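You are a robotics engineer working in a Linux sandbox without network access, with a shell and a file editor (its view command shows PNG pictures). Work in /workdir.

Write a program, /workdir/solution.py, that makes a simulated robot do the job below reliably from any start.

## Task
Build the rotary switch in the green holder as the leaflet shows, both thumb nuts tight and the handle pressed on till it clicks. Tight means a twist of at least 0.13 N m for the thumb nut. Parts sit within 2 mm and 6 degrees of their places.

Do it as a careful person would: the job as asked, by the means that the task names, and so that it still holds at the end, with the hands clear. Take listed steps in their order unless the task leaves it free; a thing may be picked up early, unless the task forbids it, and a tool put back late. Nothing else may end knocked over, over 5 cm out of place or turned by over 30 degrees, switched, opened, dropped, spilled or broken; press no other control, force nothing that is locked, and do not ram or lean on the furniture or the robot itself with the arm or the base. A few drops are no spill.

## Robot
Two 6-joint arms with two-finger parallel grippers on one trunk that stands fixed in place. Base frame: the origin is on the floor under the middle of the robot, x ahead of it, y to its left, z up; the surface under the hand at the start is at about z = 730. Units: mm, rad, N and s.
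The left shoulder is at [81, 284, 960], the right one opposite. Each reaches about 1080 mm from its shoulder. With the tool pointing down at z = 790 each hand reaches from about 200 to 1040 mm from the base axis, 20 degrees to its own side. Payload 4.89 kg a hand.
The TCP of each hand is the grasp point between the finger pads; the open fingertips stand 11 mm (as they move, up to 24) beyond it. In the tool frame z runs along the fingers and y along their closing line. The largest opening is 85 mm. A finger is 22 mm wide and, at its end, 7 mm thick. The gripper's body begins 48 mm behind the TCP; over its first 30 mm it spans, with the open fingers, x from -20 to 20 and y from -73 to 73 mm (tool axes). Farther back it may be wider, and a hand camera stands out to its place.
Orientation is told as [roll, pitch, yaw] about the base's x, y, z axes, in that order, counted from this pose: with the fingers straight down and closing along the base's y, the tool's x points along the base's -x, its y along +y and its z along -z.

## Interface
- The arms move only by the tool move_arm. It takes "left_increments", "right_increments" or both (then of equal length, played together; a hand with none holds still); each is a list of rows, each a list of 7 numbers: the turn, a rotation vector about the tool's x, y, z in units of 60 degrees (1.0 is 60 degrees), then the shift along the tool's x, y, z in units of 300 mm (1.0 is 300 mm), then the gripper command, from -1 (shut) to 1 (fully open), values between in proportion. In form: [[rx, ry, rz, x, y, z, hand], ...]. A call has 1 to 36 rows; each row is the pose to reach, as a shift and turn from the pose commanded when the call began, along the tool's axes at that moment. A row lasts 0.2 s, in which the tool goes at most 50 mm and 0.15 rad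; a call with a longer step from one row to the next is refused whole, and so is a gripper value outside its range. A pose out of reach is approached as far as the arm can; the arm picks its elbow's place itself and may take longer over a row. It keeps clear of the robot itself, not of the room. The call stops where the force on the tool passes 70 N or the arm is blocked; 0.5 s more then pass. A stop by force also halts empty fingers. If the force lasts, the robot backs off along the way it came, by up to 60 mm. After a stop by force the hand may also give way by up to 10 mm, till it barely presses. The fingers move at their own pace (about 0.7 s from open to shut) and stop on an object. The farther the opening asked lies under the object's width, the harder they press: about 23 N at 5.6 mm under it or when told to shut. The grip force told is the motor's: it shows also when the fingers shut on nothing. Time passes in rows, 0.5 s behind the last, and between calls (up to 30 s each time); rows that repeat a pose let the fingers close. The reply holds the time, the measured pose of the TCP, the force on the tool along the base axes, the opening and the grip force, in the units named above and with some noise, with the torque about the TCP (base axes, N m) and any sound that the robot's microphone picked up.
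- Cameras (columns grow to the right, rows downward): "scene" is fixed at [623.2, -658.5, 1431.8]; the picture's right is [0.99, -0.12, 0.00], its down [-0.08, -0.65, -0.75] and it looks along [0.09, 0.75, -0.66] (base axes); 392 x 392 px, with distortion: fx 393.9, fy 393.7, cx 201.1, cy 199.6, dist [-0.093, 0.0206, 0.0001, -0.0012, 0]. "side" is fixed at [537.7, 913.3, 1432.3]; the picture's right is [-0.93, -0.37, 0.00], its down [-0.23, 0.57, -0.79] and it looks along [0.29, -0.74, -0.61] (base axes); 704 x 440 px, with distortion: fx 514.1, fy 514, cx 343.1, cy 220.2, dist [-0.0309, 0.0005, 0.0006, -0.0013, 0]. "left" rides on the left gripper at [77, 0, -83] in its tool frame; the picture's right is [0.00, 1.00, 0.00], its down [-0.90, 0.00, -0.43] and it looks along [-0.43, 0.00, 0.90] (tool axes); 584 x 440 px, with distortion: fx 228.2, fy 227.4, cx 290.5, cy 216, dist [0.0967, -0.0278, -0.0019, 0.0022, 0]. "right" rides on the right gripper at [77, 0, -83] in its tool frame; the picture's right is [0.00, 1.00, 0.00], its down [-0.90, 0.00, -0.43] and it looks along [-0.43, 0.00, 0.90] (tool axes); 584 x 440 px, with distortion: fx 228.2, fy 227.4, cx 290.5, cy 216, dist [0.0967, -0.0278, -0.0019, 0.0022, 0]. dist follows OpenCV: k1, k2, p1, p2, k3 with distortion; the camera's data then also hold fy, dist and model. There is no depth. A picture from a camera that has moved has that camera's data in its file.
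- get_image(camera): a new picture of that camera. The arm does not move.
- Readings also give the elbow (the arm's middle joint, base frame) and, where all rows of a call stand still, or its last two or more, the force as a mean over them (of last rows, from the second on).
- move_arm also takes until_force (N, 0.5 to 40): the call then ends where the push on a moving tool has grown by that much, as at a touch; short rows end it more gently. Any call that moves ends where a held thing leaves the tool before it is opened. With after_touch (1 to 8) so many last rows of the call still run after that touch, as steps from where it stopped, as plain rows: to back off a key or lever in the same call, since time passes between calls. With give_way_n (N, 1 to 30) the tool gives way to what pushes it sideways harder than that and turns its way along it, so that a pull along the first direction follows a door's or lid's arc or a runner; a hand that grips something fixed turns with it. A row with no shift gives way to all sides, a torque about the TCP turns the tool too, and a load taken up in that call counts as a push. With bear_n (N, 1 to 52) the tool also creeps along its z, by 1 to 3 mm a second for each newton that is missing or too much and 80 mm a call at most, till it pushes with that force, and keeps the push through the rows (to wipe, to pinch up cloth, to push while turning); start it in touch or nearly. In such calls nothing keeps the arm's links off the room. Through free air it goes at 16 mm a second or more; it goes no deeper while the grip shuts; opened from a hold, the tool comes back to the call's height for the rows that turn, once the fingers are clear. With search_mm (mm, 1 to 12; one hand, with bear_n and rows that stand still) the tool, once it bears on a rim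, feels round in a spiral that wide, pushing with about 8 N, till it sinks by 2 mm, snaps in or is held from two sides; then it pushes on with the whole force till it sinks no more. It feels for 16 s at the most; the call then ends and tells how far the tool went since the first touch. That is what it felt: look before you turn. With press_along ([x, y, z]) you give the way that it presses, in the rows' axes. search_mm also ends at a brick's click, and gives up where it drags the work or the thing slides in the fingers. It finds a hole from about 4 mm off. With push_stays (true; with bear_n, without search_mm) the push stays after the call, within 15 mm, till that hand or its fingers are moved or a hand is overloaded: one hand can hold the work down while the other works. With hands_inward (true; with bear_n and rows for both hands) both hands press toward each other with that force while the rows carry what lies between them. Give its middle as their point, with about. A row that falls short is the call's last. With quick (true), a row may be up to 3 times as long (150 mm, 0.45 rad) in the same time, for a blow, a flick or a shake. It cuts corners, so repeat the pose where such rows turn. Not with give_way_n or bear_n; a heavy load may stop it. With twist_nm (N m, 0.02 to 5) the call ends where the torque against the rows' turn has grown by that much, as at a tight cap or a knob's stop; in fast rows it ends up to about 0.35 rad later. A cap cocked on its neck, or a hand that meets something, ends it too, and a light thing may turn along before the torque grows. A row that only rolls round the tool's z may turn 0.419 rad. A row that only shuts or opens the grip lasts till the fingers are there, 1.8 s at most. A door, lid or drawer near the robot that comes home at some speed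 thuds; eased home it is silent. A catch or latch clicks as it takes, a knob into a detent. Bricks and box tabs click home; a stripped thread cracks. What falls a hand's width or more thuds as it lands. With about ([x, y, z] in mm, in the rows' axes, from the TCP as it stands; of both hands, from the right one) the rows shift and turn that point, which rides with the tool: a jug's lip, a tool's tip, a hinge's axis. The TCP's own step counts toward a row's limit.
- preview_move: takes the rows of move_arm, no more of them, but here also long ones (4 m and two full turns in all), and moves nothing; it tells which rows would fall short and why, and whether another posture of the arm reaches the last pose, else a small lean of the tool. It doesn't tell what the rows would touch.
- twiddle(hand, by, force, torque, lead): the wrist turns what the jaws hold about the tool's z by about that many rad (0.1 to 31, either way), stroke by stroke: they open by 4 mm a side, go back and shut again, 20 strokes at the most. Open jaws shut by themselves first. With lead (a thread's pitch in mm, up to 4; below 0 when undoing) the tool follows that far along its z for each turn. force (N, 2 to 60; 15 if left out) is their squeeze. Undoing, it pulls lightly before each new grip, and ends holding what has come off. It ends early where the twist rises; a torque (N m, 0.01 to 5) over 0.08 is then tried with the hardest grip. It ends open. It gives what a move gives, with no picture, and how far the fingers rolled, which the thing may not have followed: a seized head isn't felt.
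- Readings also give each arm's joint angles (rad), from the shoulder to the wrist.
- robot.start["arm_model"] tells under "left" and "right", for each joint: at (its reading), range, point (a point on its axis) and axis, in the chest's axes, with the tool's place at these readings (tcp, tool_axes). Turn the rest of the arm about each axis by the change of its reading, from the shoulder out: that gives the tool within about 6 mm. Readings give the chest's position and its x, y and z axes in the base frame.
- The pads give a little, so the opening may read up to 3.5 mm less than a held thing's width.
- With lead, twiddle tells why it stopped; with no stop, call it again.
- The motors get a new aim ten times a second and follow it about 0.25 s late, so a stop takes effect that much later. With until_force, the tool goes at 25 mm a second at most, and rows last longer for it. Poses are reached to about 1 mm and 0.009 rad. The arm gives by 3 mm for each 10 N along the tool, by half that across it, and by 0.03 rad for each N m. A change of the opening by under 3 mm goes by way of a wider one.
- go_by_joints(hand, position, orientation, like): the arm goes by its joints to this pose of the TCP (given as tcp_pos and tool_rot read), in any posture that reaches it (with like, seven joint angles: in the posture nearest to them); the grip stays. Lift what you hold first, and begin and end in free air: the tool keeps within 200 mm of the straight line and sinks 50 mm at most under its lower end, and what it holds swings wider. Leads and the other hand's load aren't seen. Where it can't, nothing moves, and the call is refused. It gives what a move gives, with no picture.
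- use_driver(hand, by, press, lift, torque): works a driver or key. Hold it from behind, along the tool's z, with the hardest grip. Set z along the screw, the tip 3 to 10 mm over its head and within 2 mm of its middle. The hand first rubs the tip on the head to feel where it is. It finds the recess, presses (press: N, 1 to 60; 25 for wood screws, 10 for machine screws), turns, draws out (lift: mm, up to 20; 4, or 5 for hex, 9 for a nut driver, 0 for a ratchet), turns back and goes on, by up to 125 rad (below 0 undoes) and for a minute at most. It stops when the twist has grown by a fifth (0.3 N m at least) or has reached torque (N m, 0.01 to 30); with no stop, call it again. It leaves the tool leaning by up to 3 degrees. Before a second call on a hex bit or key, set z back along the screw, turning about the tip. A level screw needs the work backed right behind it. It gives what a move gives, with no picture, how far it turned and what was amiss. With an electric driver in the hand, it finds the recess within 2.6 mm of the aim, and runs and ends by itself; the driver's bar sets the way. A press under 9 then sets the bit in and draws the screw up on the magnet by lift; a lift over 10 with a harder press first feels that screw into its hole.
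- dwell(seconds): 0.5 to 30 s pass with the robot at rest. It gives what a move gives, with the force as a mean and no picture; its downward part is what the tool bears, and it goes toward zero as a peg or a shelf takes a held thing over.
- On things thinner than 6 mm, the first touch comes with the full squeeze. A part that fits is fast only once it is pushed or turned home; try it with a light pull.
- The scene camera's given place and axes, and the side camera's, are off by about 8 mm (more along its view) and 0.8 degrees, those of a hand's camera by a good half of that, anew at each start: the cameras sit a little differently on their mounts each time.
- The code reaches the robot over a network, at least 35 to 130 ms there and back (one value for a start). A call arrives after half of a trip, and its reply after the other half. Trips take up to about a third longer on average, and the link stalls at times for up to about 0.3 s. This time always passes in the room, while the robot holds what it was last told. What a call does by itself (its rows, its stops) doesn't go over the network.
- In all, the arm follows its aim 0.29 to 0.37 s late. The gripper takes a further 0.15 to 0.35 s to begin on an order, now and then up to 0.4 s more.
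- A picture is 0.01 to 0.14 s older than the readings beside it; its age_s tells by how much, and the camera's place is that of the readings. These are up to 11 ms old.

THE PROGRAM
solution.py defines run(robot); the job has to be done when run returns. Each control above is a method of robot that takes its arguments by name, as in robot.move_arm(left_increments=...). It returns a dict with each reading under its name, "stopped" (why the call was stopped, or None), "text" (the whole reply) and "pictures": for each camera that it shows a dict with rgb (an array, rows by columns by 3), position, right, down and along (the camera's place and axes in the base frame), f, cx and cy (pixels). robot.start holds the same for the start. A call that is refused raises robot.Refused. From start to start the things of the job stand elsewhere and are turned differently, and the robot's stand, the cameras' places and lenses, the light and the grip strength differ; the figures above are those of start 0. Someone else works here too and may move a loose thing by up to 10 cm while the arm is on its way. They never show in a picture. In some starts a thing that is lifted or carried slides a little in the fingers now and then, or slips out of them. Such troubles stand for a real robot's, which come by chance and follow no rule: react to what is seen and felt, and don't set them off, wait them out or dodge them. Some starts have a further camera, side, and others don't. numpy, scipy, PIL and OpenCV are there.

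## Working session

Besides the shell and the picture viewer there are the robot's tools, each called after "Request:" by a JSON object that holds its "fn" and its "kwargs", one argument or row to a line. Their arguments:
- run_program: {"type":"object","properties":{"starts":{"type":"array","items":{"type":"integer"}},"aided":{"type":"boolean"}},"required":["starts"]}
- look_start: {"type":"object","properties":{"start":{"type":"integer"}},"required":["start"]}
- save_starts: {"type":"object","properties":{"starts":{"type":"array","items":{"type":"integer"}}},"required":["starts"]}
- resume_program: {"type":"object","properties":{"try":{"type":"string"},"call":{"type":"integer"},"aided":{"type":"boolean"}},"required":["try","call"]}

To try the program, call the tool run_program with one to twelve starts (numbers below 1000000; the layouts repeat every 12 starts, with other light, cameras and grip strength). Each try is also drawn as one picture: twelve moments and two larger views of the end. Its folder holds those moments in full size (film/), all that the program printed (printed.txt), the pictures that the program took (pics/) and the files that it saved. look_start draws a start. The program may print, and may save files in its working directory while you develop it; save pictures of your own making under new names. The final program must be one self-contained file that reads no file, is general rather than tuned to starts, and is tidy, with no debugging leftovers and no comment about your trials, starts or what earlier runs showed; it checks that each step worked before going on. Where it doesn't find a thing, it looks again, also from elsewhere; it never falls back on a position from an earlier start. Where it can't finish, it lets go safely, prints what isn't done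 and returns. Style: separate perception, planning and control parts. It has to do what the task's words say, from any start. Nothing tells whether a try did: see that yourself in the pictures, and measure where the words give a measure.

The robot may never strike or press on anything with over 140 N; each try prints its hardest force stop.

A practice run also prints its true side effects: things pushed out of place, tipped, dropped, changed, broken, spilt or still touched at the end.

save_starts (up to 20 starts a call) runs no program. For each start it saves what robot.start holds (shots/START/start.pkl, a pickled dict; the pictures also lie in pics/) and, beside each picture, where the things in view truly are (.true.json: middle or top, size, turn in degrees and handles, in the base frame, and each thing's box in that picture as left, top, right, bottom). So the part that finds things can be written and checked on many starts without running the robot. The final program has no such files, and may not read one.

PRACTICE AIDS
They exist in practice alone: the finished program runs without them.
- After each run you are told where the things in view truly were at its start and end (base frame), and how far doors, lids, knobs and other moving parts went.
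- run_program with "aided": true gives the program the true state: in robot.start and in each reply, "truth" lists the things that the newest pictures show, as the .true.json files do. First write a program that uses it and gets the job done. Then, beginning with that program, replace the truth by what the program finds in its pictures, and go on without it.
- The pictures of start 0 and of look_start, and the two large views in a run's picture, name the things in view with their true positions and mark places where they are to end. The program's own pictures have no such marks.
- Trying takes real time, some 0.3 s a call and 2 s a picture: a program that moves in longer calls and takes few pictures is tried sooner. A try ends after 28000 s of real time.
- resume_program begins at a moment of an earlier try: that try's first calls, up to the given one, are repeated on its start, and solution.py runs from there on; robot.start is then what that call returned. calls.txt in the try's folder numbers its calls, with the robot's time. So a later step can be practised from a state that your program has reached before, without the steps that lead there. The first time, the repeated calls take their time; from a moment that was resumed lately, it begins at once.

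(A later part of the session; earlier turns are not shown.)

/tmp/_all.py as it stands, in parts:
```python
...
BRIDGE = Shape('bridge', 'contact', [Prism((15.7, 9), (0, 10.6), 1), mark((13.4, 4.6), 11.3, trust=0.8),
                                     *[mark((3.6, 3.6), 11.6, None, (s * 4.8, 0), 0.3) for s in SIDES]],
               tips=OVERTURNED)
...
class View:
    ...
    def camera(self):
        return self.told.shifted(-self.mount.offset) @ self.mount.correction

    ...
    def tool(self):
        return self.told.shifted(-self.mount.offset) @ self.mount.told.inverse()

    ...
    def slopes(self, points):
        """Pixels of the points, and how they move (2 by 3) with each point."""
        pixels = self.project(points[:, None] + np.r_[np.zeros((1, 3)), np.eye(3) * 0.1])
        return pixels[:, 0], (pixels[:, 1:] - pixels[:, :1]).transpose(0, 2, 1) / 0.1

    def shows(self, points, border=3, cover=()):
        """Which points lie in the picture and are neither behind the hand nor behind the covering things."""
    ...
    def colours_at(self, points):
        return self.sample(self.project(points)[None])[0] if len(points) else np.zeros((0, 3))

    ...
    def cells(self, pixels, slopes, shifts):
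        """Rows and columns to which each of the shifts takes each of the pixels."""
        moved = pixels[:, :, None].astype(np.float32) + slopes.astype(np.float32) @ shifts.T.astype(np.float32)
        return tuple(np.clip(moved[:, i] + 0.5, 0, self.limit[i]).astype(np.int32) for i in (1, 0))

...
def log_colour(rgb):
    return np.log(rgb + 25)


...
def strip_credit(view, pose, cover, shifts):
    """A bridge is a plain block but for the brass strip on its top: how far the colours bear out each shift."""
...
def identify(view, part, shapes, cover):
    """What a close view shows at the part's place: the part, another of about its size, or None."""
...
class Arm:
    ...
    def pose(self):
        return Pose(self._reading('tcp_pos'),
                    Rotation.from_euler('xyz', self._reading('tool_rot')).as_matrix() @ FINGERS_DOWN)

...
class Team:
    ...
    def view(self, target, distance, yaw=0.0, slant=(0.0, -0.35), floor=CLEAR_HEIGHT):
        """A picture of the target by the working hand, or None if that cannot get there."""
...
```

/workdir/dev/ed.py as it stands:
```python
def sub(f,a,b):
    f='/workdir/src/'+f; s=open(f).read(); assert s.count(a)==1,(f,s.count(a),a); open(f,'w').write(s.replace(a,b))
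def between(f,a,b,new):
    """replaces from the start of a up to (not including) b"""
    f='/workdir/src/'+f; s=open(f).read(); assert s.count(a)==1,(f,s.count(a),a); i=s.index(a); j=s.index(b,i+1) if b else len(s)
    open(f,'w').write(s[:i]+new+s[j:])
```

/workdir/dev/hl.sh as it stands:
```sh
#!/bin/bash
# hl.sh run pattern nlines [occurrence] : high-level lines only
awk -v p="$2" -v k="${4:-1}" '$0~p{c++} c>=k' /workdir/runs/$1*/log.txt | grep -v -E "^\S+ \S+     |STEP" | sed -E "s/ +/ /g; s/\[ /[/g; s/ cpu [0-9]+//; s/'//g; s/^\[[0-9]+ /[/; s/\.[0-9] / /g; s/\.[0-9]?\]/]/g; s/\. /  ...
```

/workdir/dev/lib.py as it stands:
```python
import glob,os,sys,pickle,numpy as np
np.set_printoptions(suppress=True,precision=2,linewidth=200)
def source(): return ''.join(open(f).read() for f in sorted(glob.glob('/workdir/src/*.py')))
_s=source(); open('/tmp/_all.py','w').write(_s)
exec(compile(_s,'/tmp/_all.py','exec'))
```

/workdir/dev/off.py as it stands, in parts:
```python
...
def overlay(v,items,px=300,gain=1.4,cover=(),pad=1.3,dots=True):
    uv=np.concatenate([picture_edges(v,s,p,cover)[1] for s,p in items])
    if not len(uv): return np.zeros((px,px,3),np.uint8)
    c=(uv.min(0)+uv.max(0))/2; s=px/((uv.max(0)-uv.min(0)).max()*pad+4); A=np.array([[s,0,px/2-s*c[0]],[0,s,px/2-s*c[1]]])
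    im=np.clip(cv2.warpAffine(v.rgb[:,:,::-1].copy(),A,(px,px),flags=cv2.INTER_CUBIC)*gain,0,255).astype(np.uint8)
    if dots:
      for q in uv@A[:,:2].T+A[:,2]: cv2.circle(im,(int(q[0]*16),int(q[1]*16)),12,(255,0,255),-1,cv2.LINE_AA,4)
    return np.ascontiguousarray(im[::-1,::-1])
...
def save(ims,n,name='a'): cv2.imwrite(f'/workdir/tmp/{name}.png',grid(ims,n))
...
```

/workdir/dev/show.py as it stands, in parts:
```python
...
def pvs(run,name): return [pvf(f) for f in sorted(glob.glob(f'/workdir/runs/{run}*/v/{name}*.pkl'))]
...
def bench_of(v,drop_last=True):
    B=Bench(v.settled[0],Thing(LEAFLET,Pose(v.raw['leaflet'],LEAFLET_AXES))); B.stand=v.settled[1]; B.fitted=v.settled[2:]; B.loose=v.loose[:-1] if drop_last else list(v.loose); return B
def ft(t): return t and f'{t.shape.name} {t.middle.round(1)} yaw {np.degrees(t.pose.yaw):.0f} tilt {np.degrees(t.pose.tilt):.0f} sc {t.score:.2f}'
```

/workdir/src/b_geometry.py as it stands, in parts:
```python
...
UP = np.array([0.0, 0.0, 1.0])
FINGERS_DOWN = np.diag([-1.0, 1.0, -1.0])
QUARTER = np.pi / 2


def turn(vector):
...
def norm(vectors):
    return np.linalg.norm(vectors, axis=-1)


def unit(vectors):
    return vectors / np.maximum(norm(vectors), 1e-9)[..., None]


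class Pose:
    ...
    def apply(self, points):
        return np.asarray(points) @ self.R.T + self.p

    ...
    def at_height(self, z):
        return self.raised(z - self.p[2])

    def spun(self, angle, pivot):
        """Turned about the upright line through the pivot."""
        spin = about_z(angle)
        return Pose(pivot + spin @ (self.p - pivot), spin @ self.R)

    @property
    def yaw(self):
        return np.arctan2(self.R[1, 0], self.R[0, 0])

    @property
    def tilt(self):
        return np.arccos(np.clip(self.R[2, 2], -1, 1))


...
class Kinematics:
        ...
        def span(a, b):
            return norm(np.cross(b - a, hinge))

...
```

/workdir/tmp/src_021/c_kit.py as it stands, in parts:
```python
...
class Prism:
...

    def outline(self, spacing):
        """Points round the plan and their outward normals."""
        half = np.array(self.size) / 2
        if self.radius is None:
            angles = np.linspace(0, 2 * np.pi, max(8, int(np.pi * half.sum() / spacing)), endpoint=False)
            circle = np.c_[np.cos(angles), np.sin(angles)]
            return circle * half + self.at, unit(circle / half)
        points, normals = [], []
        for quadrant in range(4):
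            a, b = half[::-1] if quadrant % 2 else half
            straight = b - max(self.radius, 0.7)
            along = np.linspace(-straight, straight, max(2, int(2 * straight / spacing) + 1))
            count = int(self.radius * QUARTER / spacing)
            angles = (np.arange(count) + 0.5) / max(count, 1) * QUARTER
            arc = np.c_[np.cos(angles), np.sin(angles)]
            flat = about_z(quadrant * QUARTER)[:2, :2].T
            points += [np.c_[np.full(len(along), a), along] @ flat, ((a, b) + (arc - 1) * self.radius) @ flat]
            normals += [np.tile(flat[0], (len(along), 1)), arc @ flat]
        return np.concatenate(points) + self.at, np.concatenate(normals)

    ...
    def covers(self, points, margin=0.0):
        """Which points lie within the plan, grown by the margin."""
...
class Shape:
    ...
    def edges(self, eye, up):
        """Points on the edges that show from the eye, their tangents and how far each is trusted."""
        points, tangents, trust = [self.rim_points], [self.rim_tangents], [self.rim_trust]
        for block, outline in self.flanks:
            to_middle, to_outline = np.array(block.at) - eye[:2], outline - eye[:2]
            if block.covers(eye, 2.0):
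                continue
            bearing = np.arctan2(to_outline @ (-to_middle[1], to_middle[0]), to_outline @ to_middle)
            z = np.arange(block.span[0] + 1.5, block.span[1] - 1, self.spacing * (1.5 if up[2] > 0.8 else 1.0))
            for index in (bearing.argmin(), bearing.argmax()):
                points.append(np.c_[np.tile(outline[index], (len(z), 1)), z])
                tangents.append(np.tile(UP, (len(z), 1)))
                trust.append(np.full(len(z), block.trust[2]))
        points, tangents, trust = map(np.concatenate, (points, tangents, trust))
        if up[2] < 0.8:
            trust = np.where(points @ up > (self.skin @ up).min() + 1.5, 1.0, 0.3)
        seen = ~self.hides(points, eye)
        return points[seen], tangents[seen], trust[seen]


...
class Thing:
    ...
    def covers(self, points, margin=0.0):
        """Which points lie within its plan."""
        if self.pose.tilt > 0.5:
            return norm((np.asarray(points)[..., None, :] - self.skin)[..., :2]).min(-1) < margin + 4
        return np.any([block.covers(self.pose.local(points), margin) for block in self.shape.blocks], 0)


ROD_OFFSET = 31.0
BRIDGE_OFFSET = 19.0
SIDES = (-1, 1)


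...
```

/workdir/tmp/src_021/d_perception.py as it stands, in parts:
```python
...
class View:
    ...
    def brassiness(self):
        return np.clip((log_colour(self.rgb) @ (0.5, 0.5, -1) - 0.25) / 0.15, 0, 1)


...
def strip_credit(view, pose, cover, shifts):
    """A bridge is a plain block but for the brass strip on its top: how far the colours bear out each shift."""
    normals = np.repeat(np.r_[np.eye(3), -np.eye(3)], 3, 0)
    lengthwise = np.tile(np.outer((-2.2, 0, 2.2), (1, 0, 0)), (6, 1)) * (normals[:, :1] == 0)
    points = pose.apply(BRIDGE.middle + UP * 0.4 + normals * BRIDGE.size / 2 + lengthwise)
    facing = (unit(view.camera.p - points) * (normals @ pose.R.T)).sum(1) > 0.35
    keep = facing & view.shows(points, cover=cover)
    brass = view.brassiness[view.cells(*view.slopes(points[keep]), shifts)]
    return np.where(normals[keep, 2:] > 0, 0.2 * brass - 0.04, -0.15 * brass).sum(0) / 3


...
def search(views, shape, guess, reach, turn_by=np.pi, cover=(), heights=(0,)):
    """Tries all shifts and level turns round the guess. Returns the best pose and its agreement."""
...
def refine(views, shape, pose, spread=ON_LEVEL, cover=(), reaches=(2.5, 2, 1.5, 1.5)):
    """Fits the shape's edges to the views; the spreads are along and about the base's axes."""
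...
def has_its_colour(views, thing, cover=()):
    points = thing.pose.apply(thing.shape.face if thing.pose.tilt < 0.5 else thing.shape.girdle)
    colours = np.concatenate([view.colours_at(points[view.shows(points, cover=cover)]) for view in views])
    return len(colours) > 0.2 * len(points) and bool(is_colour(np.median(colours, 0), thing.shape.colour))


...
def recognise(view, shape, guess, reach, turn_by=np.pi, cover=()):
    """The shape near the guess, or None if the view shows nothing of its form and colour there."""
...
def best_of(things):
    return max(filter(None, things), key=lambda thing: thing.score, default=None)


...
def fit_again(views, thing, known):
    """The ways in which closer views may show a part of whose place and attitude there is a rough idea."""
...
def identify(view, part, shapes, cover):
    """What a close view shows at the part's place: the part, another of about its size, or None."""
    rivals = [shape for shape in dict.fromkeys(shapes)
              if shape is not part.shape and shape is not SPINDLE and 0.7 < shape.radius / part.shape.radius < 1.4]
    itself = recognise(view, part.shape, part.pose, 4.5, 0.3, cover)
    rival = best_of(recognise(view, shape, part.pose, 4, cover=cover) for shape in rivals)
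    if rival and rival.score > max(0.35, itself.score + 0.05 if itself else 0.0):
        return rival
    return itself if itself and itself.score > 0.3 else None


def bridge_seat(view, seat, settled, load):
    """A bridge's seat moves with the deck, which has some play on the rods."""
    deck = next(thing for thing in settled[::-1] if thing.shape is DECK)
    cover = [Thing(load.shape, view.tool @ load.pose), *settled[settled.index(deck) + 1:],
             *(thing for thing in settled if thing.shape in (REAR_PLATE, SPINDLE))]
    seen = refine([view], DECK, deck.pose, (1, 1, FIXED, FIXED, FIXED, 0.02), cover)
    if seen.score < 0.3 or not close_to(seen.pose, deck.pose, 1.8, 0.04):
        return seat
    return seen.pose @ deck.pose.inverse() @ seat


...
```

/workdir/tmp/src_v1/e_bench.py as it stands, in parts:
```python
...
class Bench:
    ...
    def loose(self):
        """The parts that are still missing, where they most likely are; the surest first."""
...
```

```bash
cd /workdir/dev; ./hl.sh 021_start3007 "STEP deck 1" 32; echo; ./hl.sh 021_start5012 "STEP bridge 2" 30
```

```text
[388] TAKE deck [821 268 737] yaw 127 tilt 0 sc 0.68 left w 56 open 78 lean [-0 -0] cost 0.9
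[423] SEEN (deck, [0.19 0.71 0 ] [-0 -0 -0], 0.73)
[485] TROUBLE the deck 1 does not go into its seat
[485] RECOVER
[491] PUT [540 4 730 ] yaw 90 tilt 0 False
[532] EXAMINE deck [540 4 737] yaw 90 tilt 0 sc 1.00 -> deck [540 5 737] yaw 90 tilt 0 sc 0.66 TRUE d [0 0 0] tilt 0
[532] TAKE deck [540 5 737] yaw 90 tilt 0 sc 0.66 left w 56 open 78 lean [-0 -0] cost 0.2
[546] SEEN (deck, [0.48 0.23 0 ] [-0 0 -0], 0.71)
[578] PLACED deck [0.18 -0.16 0.63] [-0.36 0.37 0.33] 0.73
[578] TAKE red cam [653 -15 735] yaw -3 tilt 0 sc 0.63 left w 17 open 39 lean [-0 0] cost 0.1
[585] SEEN (red cam, [0.87 0.45 0 ] [-0 0 -0.18], 0.76)
[600] SLIP _line_up red cam [790 4 847] yaw -90 tilt 0 sc 1.00 from seat [-0.01 -0.09 73 ]
[600] TROUBLE dev slip of red cam
[600] RECOVER
[603] SEARCH red cam [790 4 847] yaw -90 tilt 0 sc 1.00
[639] FALLEN 2 [red cam [789 4 775 ] yaw 91 tilt 0 sc 0.51, red cam [783 -0 777] yaw 122 tilt 11 sc 0.32]
[669] EXAMINE red cam [789 4 775 ] yaw 91 tilt 0 sc 0.51 -> red cam [789 4 774] yaw 90 tilt 0 sc 0.48 TRUE d [0 1 0] tilt 0
[704] EXAMINE red cam [789 4 773] yaw 89 tilt 0 sc 0.48 -> red cam [789 4 774] yaw 89 tilt 0 sc 0.49 TRUE d [0 1 0] tilt 0
[704] FOUND red cam [789 4 774] yaw -90 tilt 0 sc 0.47 merit 0.41
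[704] TAKE red cam [789 4 774] yaw -90 tilt 0 sc 0.47 right w 17 open 23 lean [-0 -0] cost 0.0
[728] PLACED red cam [0.24 0.51 0.48] [-0.01 -1.53 -1.83] 0.53
[728] TAKE bridge [813 -153 735] yaw -48 tilt 0 sc 0.72 right w 16 open 38 lean [-0 0] cost 0.3
[734] SEEN (bridge, [-0.21 1.07 0 ] [0 0 0], 0.57)
[763] PLACED bridge [0.33 0.09 0.05] [1.31 0.31 0 ] 0.5
[763] TAKE bridge [706 -59 735] yaw -14 tilt 0 sc 0.66 right w 16 open 38 lean [-0 -0] cost 1.0
[770] SEEN (bridge, [-0.09 0.99 0 ] [0 0 -0.59], 0.67)
[798] PLACED bridge [-0.74 -0.14 -0.13] [-0.39 0.12 0.49] 0.63
[798] TAKE deck [592 269 737] yaw 120 tilt 0 sc 0.67 left w 56 open 78 lean [-0 -0] cost 0.9
[814] SEEN (deck, [0.33 0.26 -0 ] [-0 0 0.06], 0.7)
[830] SLIP _line_up deck [790 4 843] yaw -90 tilt 0 sc 1.00 from seat [0.35 0.13 62 ]
[830] TROUBLE dev slip of deck
[830] RECOVER

[668] TAKE bridge [976 -235 735] yaw -39 tilt 0 sc 0.67 right w 16 open 38 lean [0.12 0.16] cost 3.2
[676] SEEN (bridge, [-0.14 -0.16 -0 ] [-0 -0 0.47], 0.71)
[682] TROUBLE the fingers shut to 0 mm on the bridge
[682] RECOVER
[686] SEARCH bridge [976 -235 735] yaw -38 tilt 0 sc 0.71
[715] FALLEN 5 [bridge [936 -169 734] yaw 121 tilt 90 sc 0.53, bridge [818 -1 780] yaw 90 tilt 180 sc 0.53, bridge [722 -4 739] yaw 68 tilt 126 sc 0.44]
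[763] EXAMINE bridge [936 -169 734] yaw 121 tilt 90 sc 0.53 -> bridge [936 -169 734] yaw -58 tilt 90 sc 0.43 TRUE d [0 0 -1] tilt 90
[763] FOUND bridge [936 -169 734] yaw -58 tilt 90 sc 0.43 merit 0.44
[763] TAKE bridge [936 -169 734] yaw -58 tilt 90 sc 0.43 right w 15 open 38 lean [0.17 0 ] cost 12.8
[783] PUT [769 -152 732] yaw -0 tilt 33 False
[820] EXAMINE bridge [769 -155 736] yaw -0 tilt 33 sc 1.00 -> bridge [770 -160 734] yaw 179 tilt 90 sc 0.45 TRUE d [0 0 -1] tilt 90
[820] TAKE bridge [770 -160 734] yaw 179 tilt 90 sc 0.45 right w 15 open 38 lean [-0.01 -0 ] cost 7.4
[844] PUT [769 -155 732] yaw 180 tilt 10 False
[876] EXAMINE bridge [769 -155 736 ] yaw 180 tilt 10 sc 1.00 -> bridge [767 -156 735] yaw -179 tilt 180 sc 0.59
[876] TAKE bridge [767 -156 735] yaw -179 tilt 180 sc 0.59 right w 9 open 31 lean [0 0.01] cost 20.6
[898] PUT [769 -160 738] yaw -90 tilt 88 False
[930] EXAMINE bridge [769 -155 738 ] yaw -90 tilt 88 sc 1.00 -> bridge [771 -156 738 ] yaw -90 tilt 88 sc 0.39 TRUE d [0 0 0] tilt 90
[930] SEARCH bridge [769 -155 738] yaw -90 tilt 88 sc 1.00
[962] FALLEN 10 [bridge [819 0 776] yaw 90 tilt 180 sc 0.59, bridge [819 -1 782] yaw 90 tilt 82 sc 0.53, bridge [859 7 773] yaw 90 tilt 0 sc 0.50]
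[1010] EXAMINE bridge [771 -156 737] yaw 153 tilt 90 sc 0.45 -> bridge [771 -156 737] yaw -180 tilt 90 sc 0.40 TRUE d [0 0 0] tilt 90
[1010] FOUND bridge [771 -156 737] yaw -180 tilt 90 sc 0.40 merit 0.43
[1010] TAKE bridge [771 -156 737] yaw -180 tilt 90 sc 0.40 right w 9 open 31 lean [0.01 -0 ] cost 4.1
[1040] PUT [769 -155 731] yaw 90 tilt 10 False
[1072] EXAMINE bridge [769 -155 736] yaw 90 tilt 10 sc 1.00 -> bridge [769 -156 735] yaw -89 tilt 0 sc 0.62 TRUE d [1 0 0] tilt 0
[1072] TAKE bridge [769 -156 735] yaw -89 tilt 0 sc 0.62 right w 16 open 38 lean [0 -0] cost 0.0
[1083] SEEN (bridge, [-0.36 0.46 0 ] [-0 -0 0.19], 0.76)
[1097] SLIP _line_up bridge [820 6 847 ] yaw -89 tilt 0 sc 1.00 from seat [-0.32 1.74 73 ]
[1097] TROUBLE dev slip of bridge
[1097] RECOVER
[1100] SEARCH bridge [820 6 847 ] yaw -89 tilt 0 sc 1.00
```

```bash
cd /workdir/runs; for f in 01[789]*/log.txt 02*/log.txt; do awk -v f=$f '/STEP/{s=$4" "$5} /search_downward/{print f, s, prev} /over \[/{prev=$0}' $f; done | sed -E 's/\/log.txt//; s/ +/ /g; s/\[[0-9]+ [0-9]+\]//' | awk '{print}' | cut -c1-100 | awk '{k=$2; c[k]++; l[k]=l[k]" "$NF} END{for(k in c) print k,c[k],l[k]}' | sed 's/]//g' | cut -c1-600; grep -h -c PLACED 01[789]*/log.txt 02*/log.txt | paste -sd+ | bc; grep -h "does not go" */log.txt | cut -d' ' -f3- | sort | uniq -c
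```

```text
marking 5   5.2   
spindle 1  
red 2  63.49 
yellow 1  
thumb 1  
deck 9   2.22 1.81      
bridge 13  4.07 4.51 3.22 3.21   4.97 3.41 2.78 4.21 4.27 4.39 2.77
rear 4     
blue 2   
      9  RECOVER Trouble('the bridge does not go into its seat')
      1  RECOVER Trouble('the deck does not go into its seat')
      1  TROUBLE the deck 1 does not go into its seatbash: bc: command not found
```

```bash
cd /workdir/runs; grep -l "does not go" */log.txt; cat 01[789]*/log.txt 02*/log.txt | grep -c PLACED; for f in 01[789]*/log.txt 02*/log.txt; do awk -v f=$f '/STEP/{s=$4" "$5} /search_downward/{sd=1; p0=prev} /over \[/{prev=$0; if(sd){print f, s, p0, "=>", $0; sd=0}}' $f; done | sed -E 's/\/log.txt//; s/ +/ /g; s/\[[0-9]+ [0-9]+\]//g; s/over//g; s/ +/ /g' | cut -c1-120
```

```text
016_start14/log.txt
017_start34/log.txt
021_start3007/log.txt
292
017_start24 deck 2 [-0.66 0.35 47.9 ] => [ 0.06 -0.46 0.1 ]
017_start26 bridge 3 [0.71 0.24 4.07] => [ 1.07 -2.11 -0.35]
017_start26 blue cam [ 1.93 -1.13 3.4 ] => [-3.93 2.01 0.3 ]
017_start26 bridge 5 [ 0.42 -0.11 4.51] => [-1.08 -1.91 -0.19]
017_start27 spindle cpu [ 0.12 0.09 11.6 ] => [-1.09 -0.8 -0.75]
017_start28 red cam [ 0.74 0.07 63.49] => [ 2.38 2.03 57.2 ]
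017_start28 red cam [ 2.94 1.84 55.9 ] => [ 0.5 0.9 -0.41]
017_start28 bridge 1 [ 0.03 -0.46 3.22] => [-2.54 -1.86 -0.04]
017_start28 bridge 3 [0.56 0.53 3.21] => [-1.02 -1.34 -0.32]
017_start28 blue cam [-0.18 -2.06 7.2 ] => [ 0.2 -1.88 -0.7 ]
017_start28 bridge 6 [0.43 0.33 2.9 ] => [-5.42 -0.55 -0.09]
017_start28 marking plate [ 0.21 -0.36 5.3 ] => [-1.97 -1.41 0.1 ]
017_start34 rear plate [ 0.04 -0.01 6.5 ] => [ 0.15 0.49 -1.6 ]
017_start34 deck 2 [-0.41 -0.7 2.22] => [-1.66 -0.7 2.33]
017_start34 deck 2 [0.5 0.92 1.81] => [ 1.39 -1.13 1.6 ]
018_start40 rear plate [-0.14 -0.19 6.3 ] => [-0.73 -0.43 0.2 ]
018_start40 yellow cam [-0.85 1.08 3.7 ] => [-1.88 -2.92 -0.7 ]
018_start40 deck 3 [ 0.59 -0.14 33.2 ] => [-0.58 0.56 0.2 ]
019_start45 bridge 5 [-0.04 0.54 2.9 ] => [5.3 0.15 0.01]
019_start45 marking plate [-0. -0.2 5.2] => [-0.1 -0.76 0. ]
020_start1001 marking plate [ 0.83 -0.29 5.3 ] => [ 1.03 -0.04 0.2 ]
020_start1004 bridge 2 [-0.33 0.11 4.97] => [3.2 1.47 0.31]
020_start1004 deck 2 [ 1.04 -1.03 10.5 ] => [-0.59 -2.23 10.4 ]
020_start2005 rear plate [-0.09 0.03 6.9 ] => [-0.41 -0.43 0.4 ]
020_start3003 rear plate [ 0.55 -0.49 7. ] => [-0.33 0.04 0.1 ]
020_start3003 bridge 4 [-0.14 -0.61 3.41] => [-2.69 -0.53 0.22]
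021_start3007 deck 1 [0.94 1.04 4.2 ] => [-1.15 1.13 4.6 ]
021_start3007 deck 1 [-0.95 1.08 4.3 ] => [-1.1 1.26 4.2 ]
021_start3007 thumb nut [0.43 0.02 2.7 ] => [ 1.92 0.91 -1.6 ]
021_start3007 marking plate [-0.77 -1. 6.2 ] => [-0.26 1.13 0.5 ]
021_start4011 bridge 2 [0.3 0.02 2.78] => [-1.41 1.57 -0.4 ]
021_start4011 deck 2 [-1. -1.34 3.4 ] => [1.21 0.92 3.7 ]
021_start4011 deck 2 [-0.05 0.08 3.5 ] => [ 0.59 -0.65 3. ]
021_start5009 bridge 3 [0.56 0.72 4.21] => [-1.29 -2.41 0.25]
021_start5009 bridge 4 [-1.23 -0.08 4.27] => [-0.73 2.7 -0.16]
021_start5009 marking plate [0.32 0.15 5.8 ] => [-0.65 -0.06 0.2 ]
021_start5012 bridge 2 [0.1 0.09 4.39] => [ 0.32 -2.74 -0.19]
021_start5012 bridge 5 [ 0.47 -0.81 2.77] => [ 1.18 -1.15 -0.11]
```

```bash
cd /workdir/dev; cat > t_ed.py <<'E'
from ed import *
# edges of lying blocks
between('c_kit.py','''        for block, outline in self.flanks:
            to_middle''','''        points, tangents, trust = map(np.concatenate, (points, tangents, trust))''','''        for block, outline in self.flanks:
            to_middle, to_outline = np.array(block.at) - eye[:2], outline - eye[:2]
            bearing = np.arctan2(to_outline @ (-to_middle[1], to_middle[0]), to_outline @ to_middle)
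            lines = [] if block.covers(eye, 2.0) else outline[[bearing.argmin(), bearing.argmax()]]
            z = np.arange(block.span[0] + 1.5, block.span[1] - 1, self.spacing * (1.5 if up[2] > 0.8 else 1.0))
            for line in block.corners if up[2] < 0.8 and block.corners else lines:
                points.append(np.c_[np.tile(line, (len(z), 1)), z])
                tangents.append(np.tile(UP, (len(z), 1)))
                trust.append(np.full(len(z), block.trust[2]))
''')
sub('c_kit.py','''    def outline(self, spacing):''','''    @property
    def corners(self):
        """Those of the plan, if they are sharp."""
        if self.radius is None or self.radius > 1:
            return []
        return [self.at + (np.array(self.size) / 2 - 0.25 * self.radius) * signs for signs in product(SIDES, SIDES)]

    def outline(self, spacing):''')
sub('c_kit.py','''BRIDGE_OFFSET = 19.0
SIDES = (-1, 1)
''','''BRIDGE_OFFSET = 19.0
''')
sub('b_geometry.py','''QUARTER = np.pi / 2
''','''QUARTER = np.pi / 2
SIDES = (-1, 1)
''')
# identify
between('d_perception.py','''    itself = recognise(view, part.shape, part.pose, 4.5, 0.3, cover)''','''def bridge_seat(''','''    itself = refine([view], part.shape, search([view], part.shape, part.pose, 4.5, 0.3, cover)[0], cover=cover)
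    if not has_its_colour([view], itself):
        itself.score -= 0.2         # glare may wash a colour out, but it leaves the edges
    rival = best_of(recognise(view, shape, part.pose, 4, cover=cover) for shape in rivals)
    if rival and rival.score > max(0.35, itself.score + 0.05):
        return rival
    return itself if itself.score > 0.3 else None


''')
E
python t_ed.py; python build.py; grep -n "EXAMINE" ../runs/021_start4008/log.txt | head -5 | cut -c1-220; ls ../runs/021_start4008/v | grep examine | head -12; grep -n "SEEN ('thumb" ../runs/021_start4011/log.txt | head; cat > t_tmp.py <<'E'
from show import *
vs=pvs('021_start4008','*spindle_examine')[:4]; B=bench_of(vs[0]); t=vs[0].loose[-1]; print(ft(t))
for r in fit_again(vs,t,B.things): print(ft(r))
r=best_of(fit_again(vs,t,B.things))
ims=[overlay(v,[(r.shape,r.pose)],400,cover=B.settled) for v in vs]
al=pvs('021_start5012','*bridge2_examine')
for k in range(0,len(al)-3,4):
    vs=al[k:k+4]; B=bench_of(vs[0]); t=vs[0].loose[-1]; r=best_of(fit_again(vs,t,B.things)); print(vs[0].name,ft(t),'->',ft(r))
    if k<8: ims+=[overlay(v,[(r.shape,r.pose)],400,cover=B.settled) for v in vs]
save(ims,4)
E
python t_tmp.py
```

```text
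2290 lines
156:[118 384]   EXAMINE spindle [769.6 103.7 733.5] yaw 4 tilt 90 sc 0.60 -> spindle [769.7 103.7 736.7] yaw 3 tilt 94 sc 0.37 TRUE d [ 0 -1 -4] tilt 90 cpu 169
199:[157 530]   EXAMINE spindle [769.7 103.6 733.5] yaw 4 tilt 90 sc 0.59 -> spindle [770.4 104.8 735. ] yaw 146 tilt 90 sc 0.39 TRUE d [ 0 -2 -2] tilt 90 cpu 263
228:[180 636]   EXAMINE spindle [769.6 103.6 733.5] yaw 4 tilt 90 sc 0.60 -> spindle [769.6 105.  737.1] yaw 158 tilt 92 sc 0.41 TRUE d [ 0 -2 -4] tilt 90 cpu 306
258:[203 743]   EXAMINE spindle [769.6 103.7 733.5] yaw 4 tilt 90 sc 0.60 -> spindle [769.6 104.9 736.8] yaw 154 tilt 92 sc 0.40 TRUE d [ 0 -2 -4] tilt 90 cpu 356
288:[226 849]   EXAMINE spindle [769.6 103.8 733.5] yaw 4 tilt 90 sc 0.60 -> spindle [770.2 105.  735. ] yaw 145 tilt 90 sc 0.38 TRUE d [ 0 -2 -2] tilt 90 cpu 404
035_spindle_examine.pkl
036_spindle_examine.pkl
037_spindle_examine.pkl
038_spindle_examine.pkl
052_spindle_examine.pkl
053_spindle_examine.pkl
054_spindle_examine.pkl
055_spindle_examine.pkl
061_spindle_examine.pkl
062_spindle_examine.pkl
063_spindle_examine.pkl
064_spindle_examine.pkl
412:[303 866]   SEEN ('thumb nut', '[-0.09 -2.77 -0.  ] [-0.   -0.   -0.08]', 0.42)
spindle [769.6 103.7 733.5] yaw 4 tilt 90 sc 0.60
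spindle [769.6 103.7 733.5] yaw 4 tilt 90 sc 0.61
spindle [769.6 103.7 733.5] yaw 4 tilt 90 sc 0.61
069_bridge2_examine bridge [ 936.9 -169.1  734.5] yaw 121 tilt 90 sc 0.53 -> bridge [ 936.8 -169.3  734.5] yaw -58 tilt 90 sc 0.45
073_bridge2_examine bridge [ 769.8 -155.   736.9] yaw -0 tilt 33 sc 1.00 -> bridge [ 770.2 -160.7  734.5] yaw 179 tilt 90 sc 0.48
077_bridge2_examine bridge [ 769.8 -155.   736. ] yaw 180 tilt 10 sc 1.00 -> bridge [ 767.1 -156.3  735.3] yaw 180 tilt 180 sc 0.57
081_bridge2_examine bridge [ 769.8 -155.   738. ] yaw -90 tilt 88 sc 1.00 -> bridge [ 771.6 -156.7  737.9] yaw -152 tilt 90 sc 0.42
090_bridge2_examine bridge [ 771.6 -156.4  737.9] yaw 153 tilt 90 sc 0.45 -> bridge [ 771.7 -156.5  737.9] yaw 167 tilt 90 sc 0.43
094_bridge2_examine bridge [ 769.8 -155.   736.6] yaw 90 tilt 10 sc 1.00 -> bridge [ 769.4 -156.3  735.3] yaw -89 tilt 0 sc 0.62
105_bridge2_examine bridge [817.5  18.8 778.9] yaw 118 tilt 180 sc 0.50 -> bridge [817.7  18.8 779. ] yaw 118 tilt 180 sc 0.45
109_bridge2_examine bridge [729.8  85.  738. ] yaw 90 tilt 88 sc 1.00 -> bridge [732.3  84.8 738. ] yaw 93 tilt 88 sc 0.47
113_bridge2_examine bridge [729.8  85.  735.3] yaw 90 tilt 0 sc 1.00 -> bridge [729.3  85.  735.3] yaw -89 tilt 0 sc 0.65
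```

View /workdir/tmp/a.png

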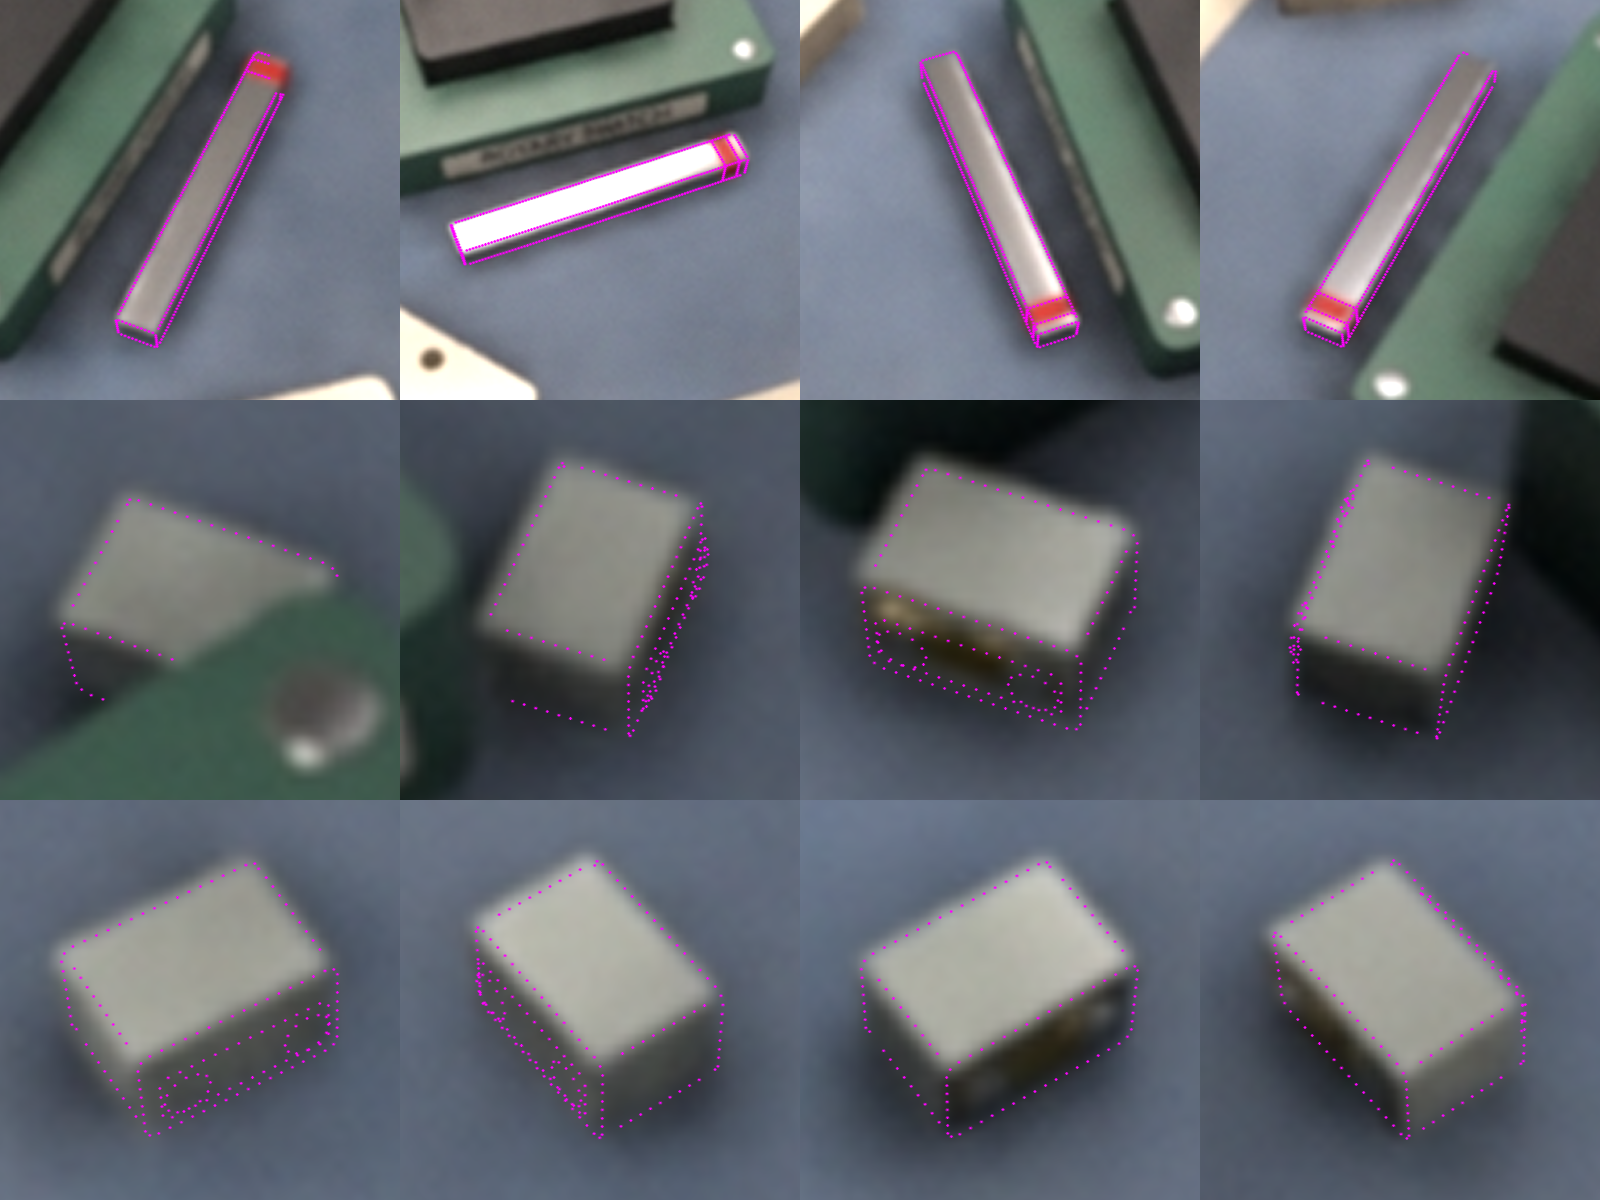

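```bash
cd /workdir/dev; cat > t_tmp.py <<'E'
from show import *
al=pvs('021_start5012','*bridge2_examine')
for k in (0,4,12,16):
    vs=al[k:k+4]; B=bench_of(vs[0]); t=vs[0].loose[-1]; r=best_of(fit_again(vs,t,B.things)); print(vs[0].name)
    for ang in (0,np.pi):
        q=refine(vs,BRIDGE,r.pose.spun(ang,r.middle),cover=B.settled); print('  ',ft(q),q.pose.R[:,2],[round(float(strip_credit(v,q.pose,B.settled,np.zeros((1,3)))[0]),2) for v in vs])
        for v in vs:
            n=q.pose.R[:,2]; pts=q.pose.apply([(x,y,11.3) for y in (-1.5,0,1.5) for x in (0,)]); f=unit(v.camera.p-pts[1])@n
            if f>0: print('       ',round(f,2),v.colours_at(pts).round().tolist(),(log_colour(v.colours_at(pts))@(.5,.5,-1)).round(2))
E
python t_tmp.py
```

```text
069_bridge2_examine
   bridge [ 936.8 -169.3  734.5] yaw -58 tilt 90 sc 0.47 [-0.85 -0.53  0.  ] [0.0, 0.0, 0.03, 0.0]
        0.19 [[33.0, 36.0, 38.0], [33.0, 36.0, 36.0], [34.0, 35.0, 34.0]] [-0.05 -0.02  0.02]
        0.53 [[35.0, 34.0, 31.0], [28.0, 26.0, 16.0], [29.0, 25.0, 11.0]] [0.06 0.23 0.35]
   bridge [ 936.9 -169.   734.5] yaw 122 tilt 90 sc 0.47 [0.85 0.53 0.  ] [0.0, 0.0, -0.07, 0.0]
        0.44 [[44.0, 64.0, 55.0], [44.0, 63.0, 54.0], [45.0, 63.0, 54.0]] [-0.02 -0.01 -0.01]
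        0.09 [[17.0, 20.0, 22.0], [17.0, 19.0, 21.0], [19.0, 21.0, 22.0]] [-0.07 -0.07 -0.06]
073_bridge2_examine
   bridge [ 770.2 -160.7  734.5] yaw 179 tilt 90 sc 0.50 [0.01 1.   0.  ] [-0.04, 0.0, -0.01, 0.0]
        0.52 [[47.0, 49.0, 50.0], [51.0, 53.0, 51.0], [53.0, 55.0, 53.0]] [-0.03  0.    0.02]
        0.34 [[53.0, 55.0, 56.0], [53.0, 54.0, 54.0], [53.0, 55.0, 53.0]] [-0.02 -0.    0.  ]
   bridge [ 770.4 -160.8  734.5] yaw -1 tilt 90 sc 0.47 [-0.02 -1.    0.  ] [0.0, 0.0, -0.04, 0.0]
        0.45 [[25.0, 25.0, 23.0], [26.0, 24.0, 16.0], [29.0, 26.0, 16.0]] [0.05 0.2  0.26]
        0.29 [[24.0, 23.0, 20.0], [26.0, 23.0, 17.0], [34.0, 31.0, 23.0]] [0.07 0.15 0.19]
081_bridge2_examine
   bridge [ 771.6 -156.7  737.9] yaw -152 tilt 90 sc 0.44 [-0.01  1.   -0.  ] [-0.0, 0.0, 0.0, 0.0]
        0.5 [[36.0, 32.0, 20.0], [35.0, 33.0, 19.0], [42.0, 40.0, 32.0]] [0.28 0.31 0.14]
        0.33 [[40.0, 41.0, 36.0], [38.0, 36.0, 28.0], [45.0, 43.0, 36.0]] [0.07 0.15 0.11]
   bridge [ 771.7 -156.7  737.9] yaw -160 tilt 90 sc 0.43 [ 0.01 -1.    0.  ] [-0.02, 0.0, -0.04, 0.0]
        0.46 [[26.0, 28.0, 30.0], [26.0, 29.0, 30.0], [26.0, 29.0, 31.0]] [-0.05 -0.04 -0.06]
        0.32 [[26.0, 29.0, 30.0], [25.0, 26.0, 28.0], [25.0, 26.0, 27.0]] [-0.05 -0.04 -0.02]
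090_bridge2_examine
   bridge [ 771.7 -156.5  737.9] yaw 170 tilt 90 sc 0.45 [-0.02  1.    0.  ] [-0.02, 0.0, 0.0, 0.0]
        0.49 [[38.0, 36.0, 24.0], [38.0, 34.0, 21.0], [43.0, 42.0, 33.0]] [0.24 0.29 0.15]
        0.32 [[41.0, 42.0, 38.0], [37.0, 37.0, 30.0], [41.0, 43.0, 37.0]] [0.06 0.12 0.07]
   bridge [ 771.7 -156.6  737.9] yaw -61 tilt 90 sc 0.43 [ 0.04 -1.    0.  ] [-0.02, 0.0, -0.04, 0.0]
        0.46 [[24.0, 25.0, 26.0], [25.0, 27.0, 28.0], [25.0, 27.0, 28.0]] [-0.04 -0.04 -0.04]
        0.34 [[29.0, 31.0, 33.0], [28.0, 29.0, 32.0], [27.0, 29.0, 30.0]] [-0.05 -0.06 -0.04]
```

```bash
cd /workdir/dev; cat > t_tmp.py <<'E'
from show import *
import lib
def sc2(view,pose,cover,shifts):
    normals = np.repeat(np.r_[np.eye(3), -np.eye(3)], 3, 0)
    lengthwise = np.tile(np.outer((-2.2, 0, 2.2), (1, 0, 0)), (6, 1)) * (normals[:, :1] == 0)
    points = pose.apply(BRIDGE.middle + UP * 0.4 + normals * BRIDGE.size / 2 + lengthwise)
    facing = (unit(view.camera.p - points) * (normals @ pose.R.T)).sum(1) > 0.3
    keep = facing & view.shows(points, cover=cover)
    y=log_colour(view.rgb[view.cells(*view.slopes(points[keep]), shifts)])@(.5,.5,-1)
    return [(tuple(normals[keep][i].astype(int).tolist()),round(float(y[i:i+3].mean()),2)) for i in range(0,len(y),3)]
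import glob
for run in sorted(glob.glob('/workdir/runs/02[01]*')):
    run=run.split('/')[-1]
    out=[]
    for v in pvs(run,'*bridge[14]_look_at')[:2]:
        c=[t for t in v.loose if t.shape is BRIDGE]
        t=min(c,key=lambda t:norm(t.middle-v.tool.p)); r=identify(v,t,[BRIDGE],v.settled)
        if r: out.append(sc2(v,r.pose,v.settled,np.zeros((1,3))))
    print(run,out)
E
python t_tmp.py | sed 's/, /,/g'
```

```text
020_start1001 [[((0,0,1),0.7),((0,-1,0),0.01)],[((0,1,0),0.06),((0,0,1),0.64)]]
020_start1004 [[((0,1,0),-0.03),((0,0,1),0.63)]]
020_start2002 [[((0,1,0),-0.01),((0,0,1),0.67)],[((0,0,1),0.64),((0,-1,0),0.01)]]
020_start2005 []
020_start3003 [[((0,1,0),-0.05),((0,0,1),0.67)],[((0,1,0),0.04),((0,0,1),0.62)]]
020_start3006 []
021_start3007 [[((0,0,1),0.25),((0,-1,0),-0.01)],[((0,0,1),0.51),((0,-1,0),-0.03)]]
021_start3010 []
021_start4008 []
021_start4011 [[((0,0,1),0.59),((0,-1,0),0.02)],[((0,0,1),0.65),((0,-1,0),0.08)]]
021_start5009 [[((0,0,1),0.67),((0,-1,0),-0.02)],[((0,0,1),0.55),((0,-1,0),0.04)]]
021_start5012 [[((0,1,0),-0.0),((0,0,1),0.6)],[((0,1,0),-0.01),((0,0,1),0.52)]]
```

```bash
cd /workdir/dev; cat > t_ed.py <<'E'
from ed import *
sub('d_perception.py','np.clip((log_colour(self.rgb) @ (0.5, 0.5, -1) - 0.25) / 0.15, 0, 1)','np.clip((np.log(self.rgb + 4) @ (0.5, 0.5, -1) - 0.25) / 0.12, 0, 1)')
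sub('d_perception.py','.sum(1) > 0.35\n    keep = facing','.sum(1) > 0.28\n    keep = facing')
E
python t_ed.py; cat > t_tmp.py <<'E'
from show import *
for run in ('021_start5012','021_start5009','021_start3007','020_start1004'):
  al=pvs(run,'*bridge?_examine')
  for k in range(0,len(al)-3,4):
    vs=al[k:k+4]; B=bench_of(vs[0]); t=vs[0].loose[-1]; r=best_of(fit_again(vs,t,B.things))
    if r and 1<r.pose.tilt<2:
        print(run[-4:],vs[0].name,ft(r),[(q.pose.R[:,2].round(1).tolist(),round(q.score,2)) for q in (refine(vs,BRIDGE,r.pose.spun(ang,r.middle),cover=B.settled) for ang in (0,np.pi))])
E
python t_tmp.py
```

```text
5012 069_bridge2_examine bridge [ 936.8 -169.3  734.5] yaw -58 tilt 90 sc 0.47 [([-0.9, -0.5, 0.0], 0.49), ([0.8, 0.5, 0.0], 0.44)]
5012 073_bridge2_examine bridge [ 770.4 -160.8  734.5] yaw -1 tilt 90 sc 0.51 [([-0.0, -1.0, 0.0], 0.52), ([0.0, 1.0, 0.0], 0.46)]
5012 081_bridge2_examine bridge [ 771.6 -156.6  738. ] yaw -90 tilt 88 sc 0.45 [([-0.0, 1.0, 0.0], 0.46), ([0.0, -1.0, 0.0], 0.41)]
5012 090_bridge2_examine bridge [ 771.7 -156.5  737.9] yaw 167 tilt 90 sc 0.45 [([-0.0, 1.0, 0.0], 0.47), ([0.0, -1.0, 0.0], 0.4)]
5012 109_bridge2_examine bridge [732.3  84.8 738. ] yaw 93 tilt 88 sc 0.49 [([0.1, -1.0, 0.0], 0.51), ([-0.0, 1.0, 0.0], 0.44)]
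3007 120_bridge5_examine bridge [809.9   3.8 808.1] yaw 97 tilt 108 sc 0.33 [([1.0, 0.1, -0.3], 0.42), ([-1.0, 0.0, -0.3], 0.11)]
3007 124_bridge5_examine bridge [810.    3.9 807.8] yaw 98 tilt 108 sc 0.31 [([0.9, 0.1, -0.3], 0.4), ([-0.9, -0.0, -0.3], 0.08)]
1004 061_bridge2_examine bridge [820.6   4.1 769.2] yaw 90 tilt 90 sc 0.43 [([1.0, 0.0, 0.0], 0.45), ([-1.0, -0.0, 0.0], 0.45)]
1004 069_bridge2_examine bridge [820.2   4.  768.4] yaw -89 tilt 90 sc 0.50 [([-1.0, -0.0, 0.0], 0.56), ([1.0, 0.0, -0.0], 0.53)]
1004 077_bridge2_examine bridge [715.6  -6.7 734.5] yaw -109 tilt 90 sc 0.23 [([-1.0, 0.3, -0.0], 0.32), ([1.0, -0.3, 0.0], 0.05)]
1004 081_bridge2_examine bridge [637.3 318.6 740.6] yaw 110 tilt 90 sc 0.51 [([0.9, 0.4, -0.0], 0.33), ([-0.9, -0.4, -0.0], 0.45)]
1004 085_bridge2_examine bridge [601.8 305.3 740.6] yaw 111 tilt 90 sc 0.54 [([0.9, 0.4, -0.0], 0.41), ([-0.9, -0.4, -0.0], 0.36)]
```

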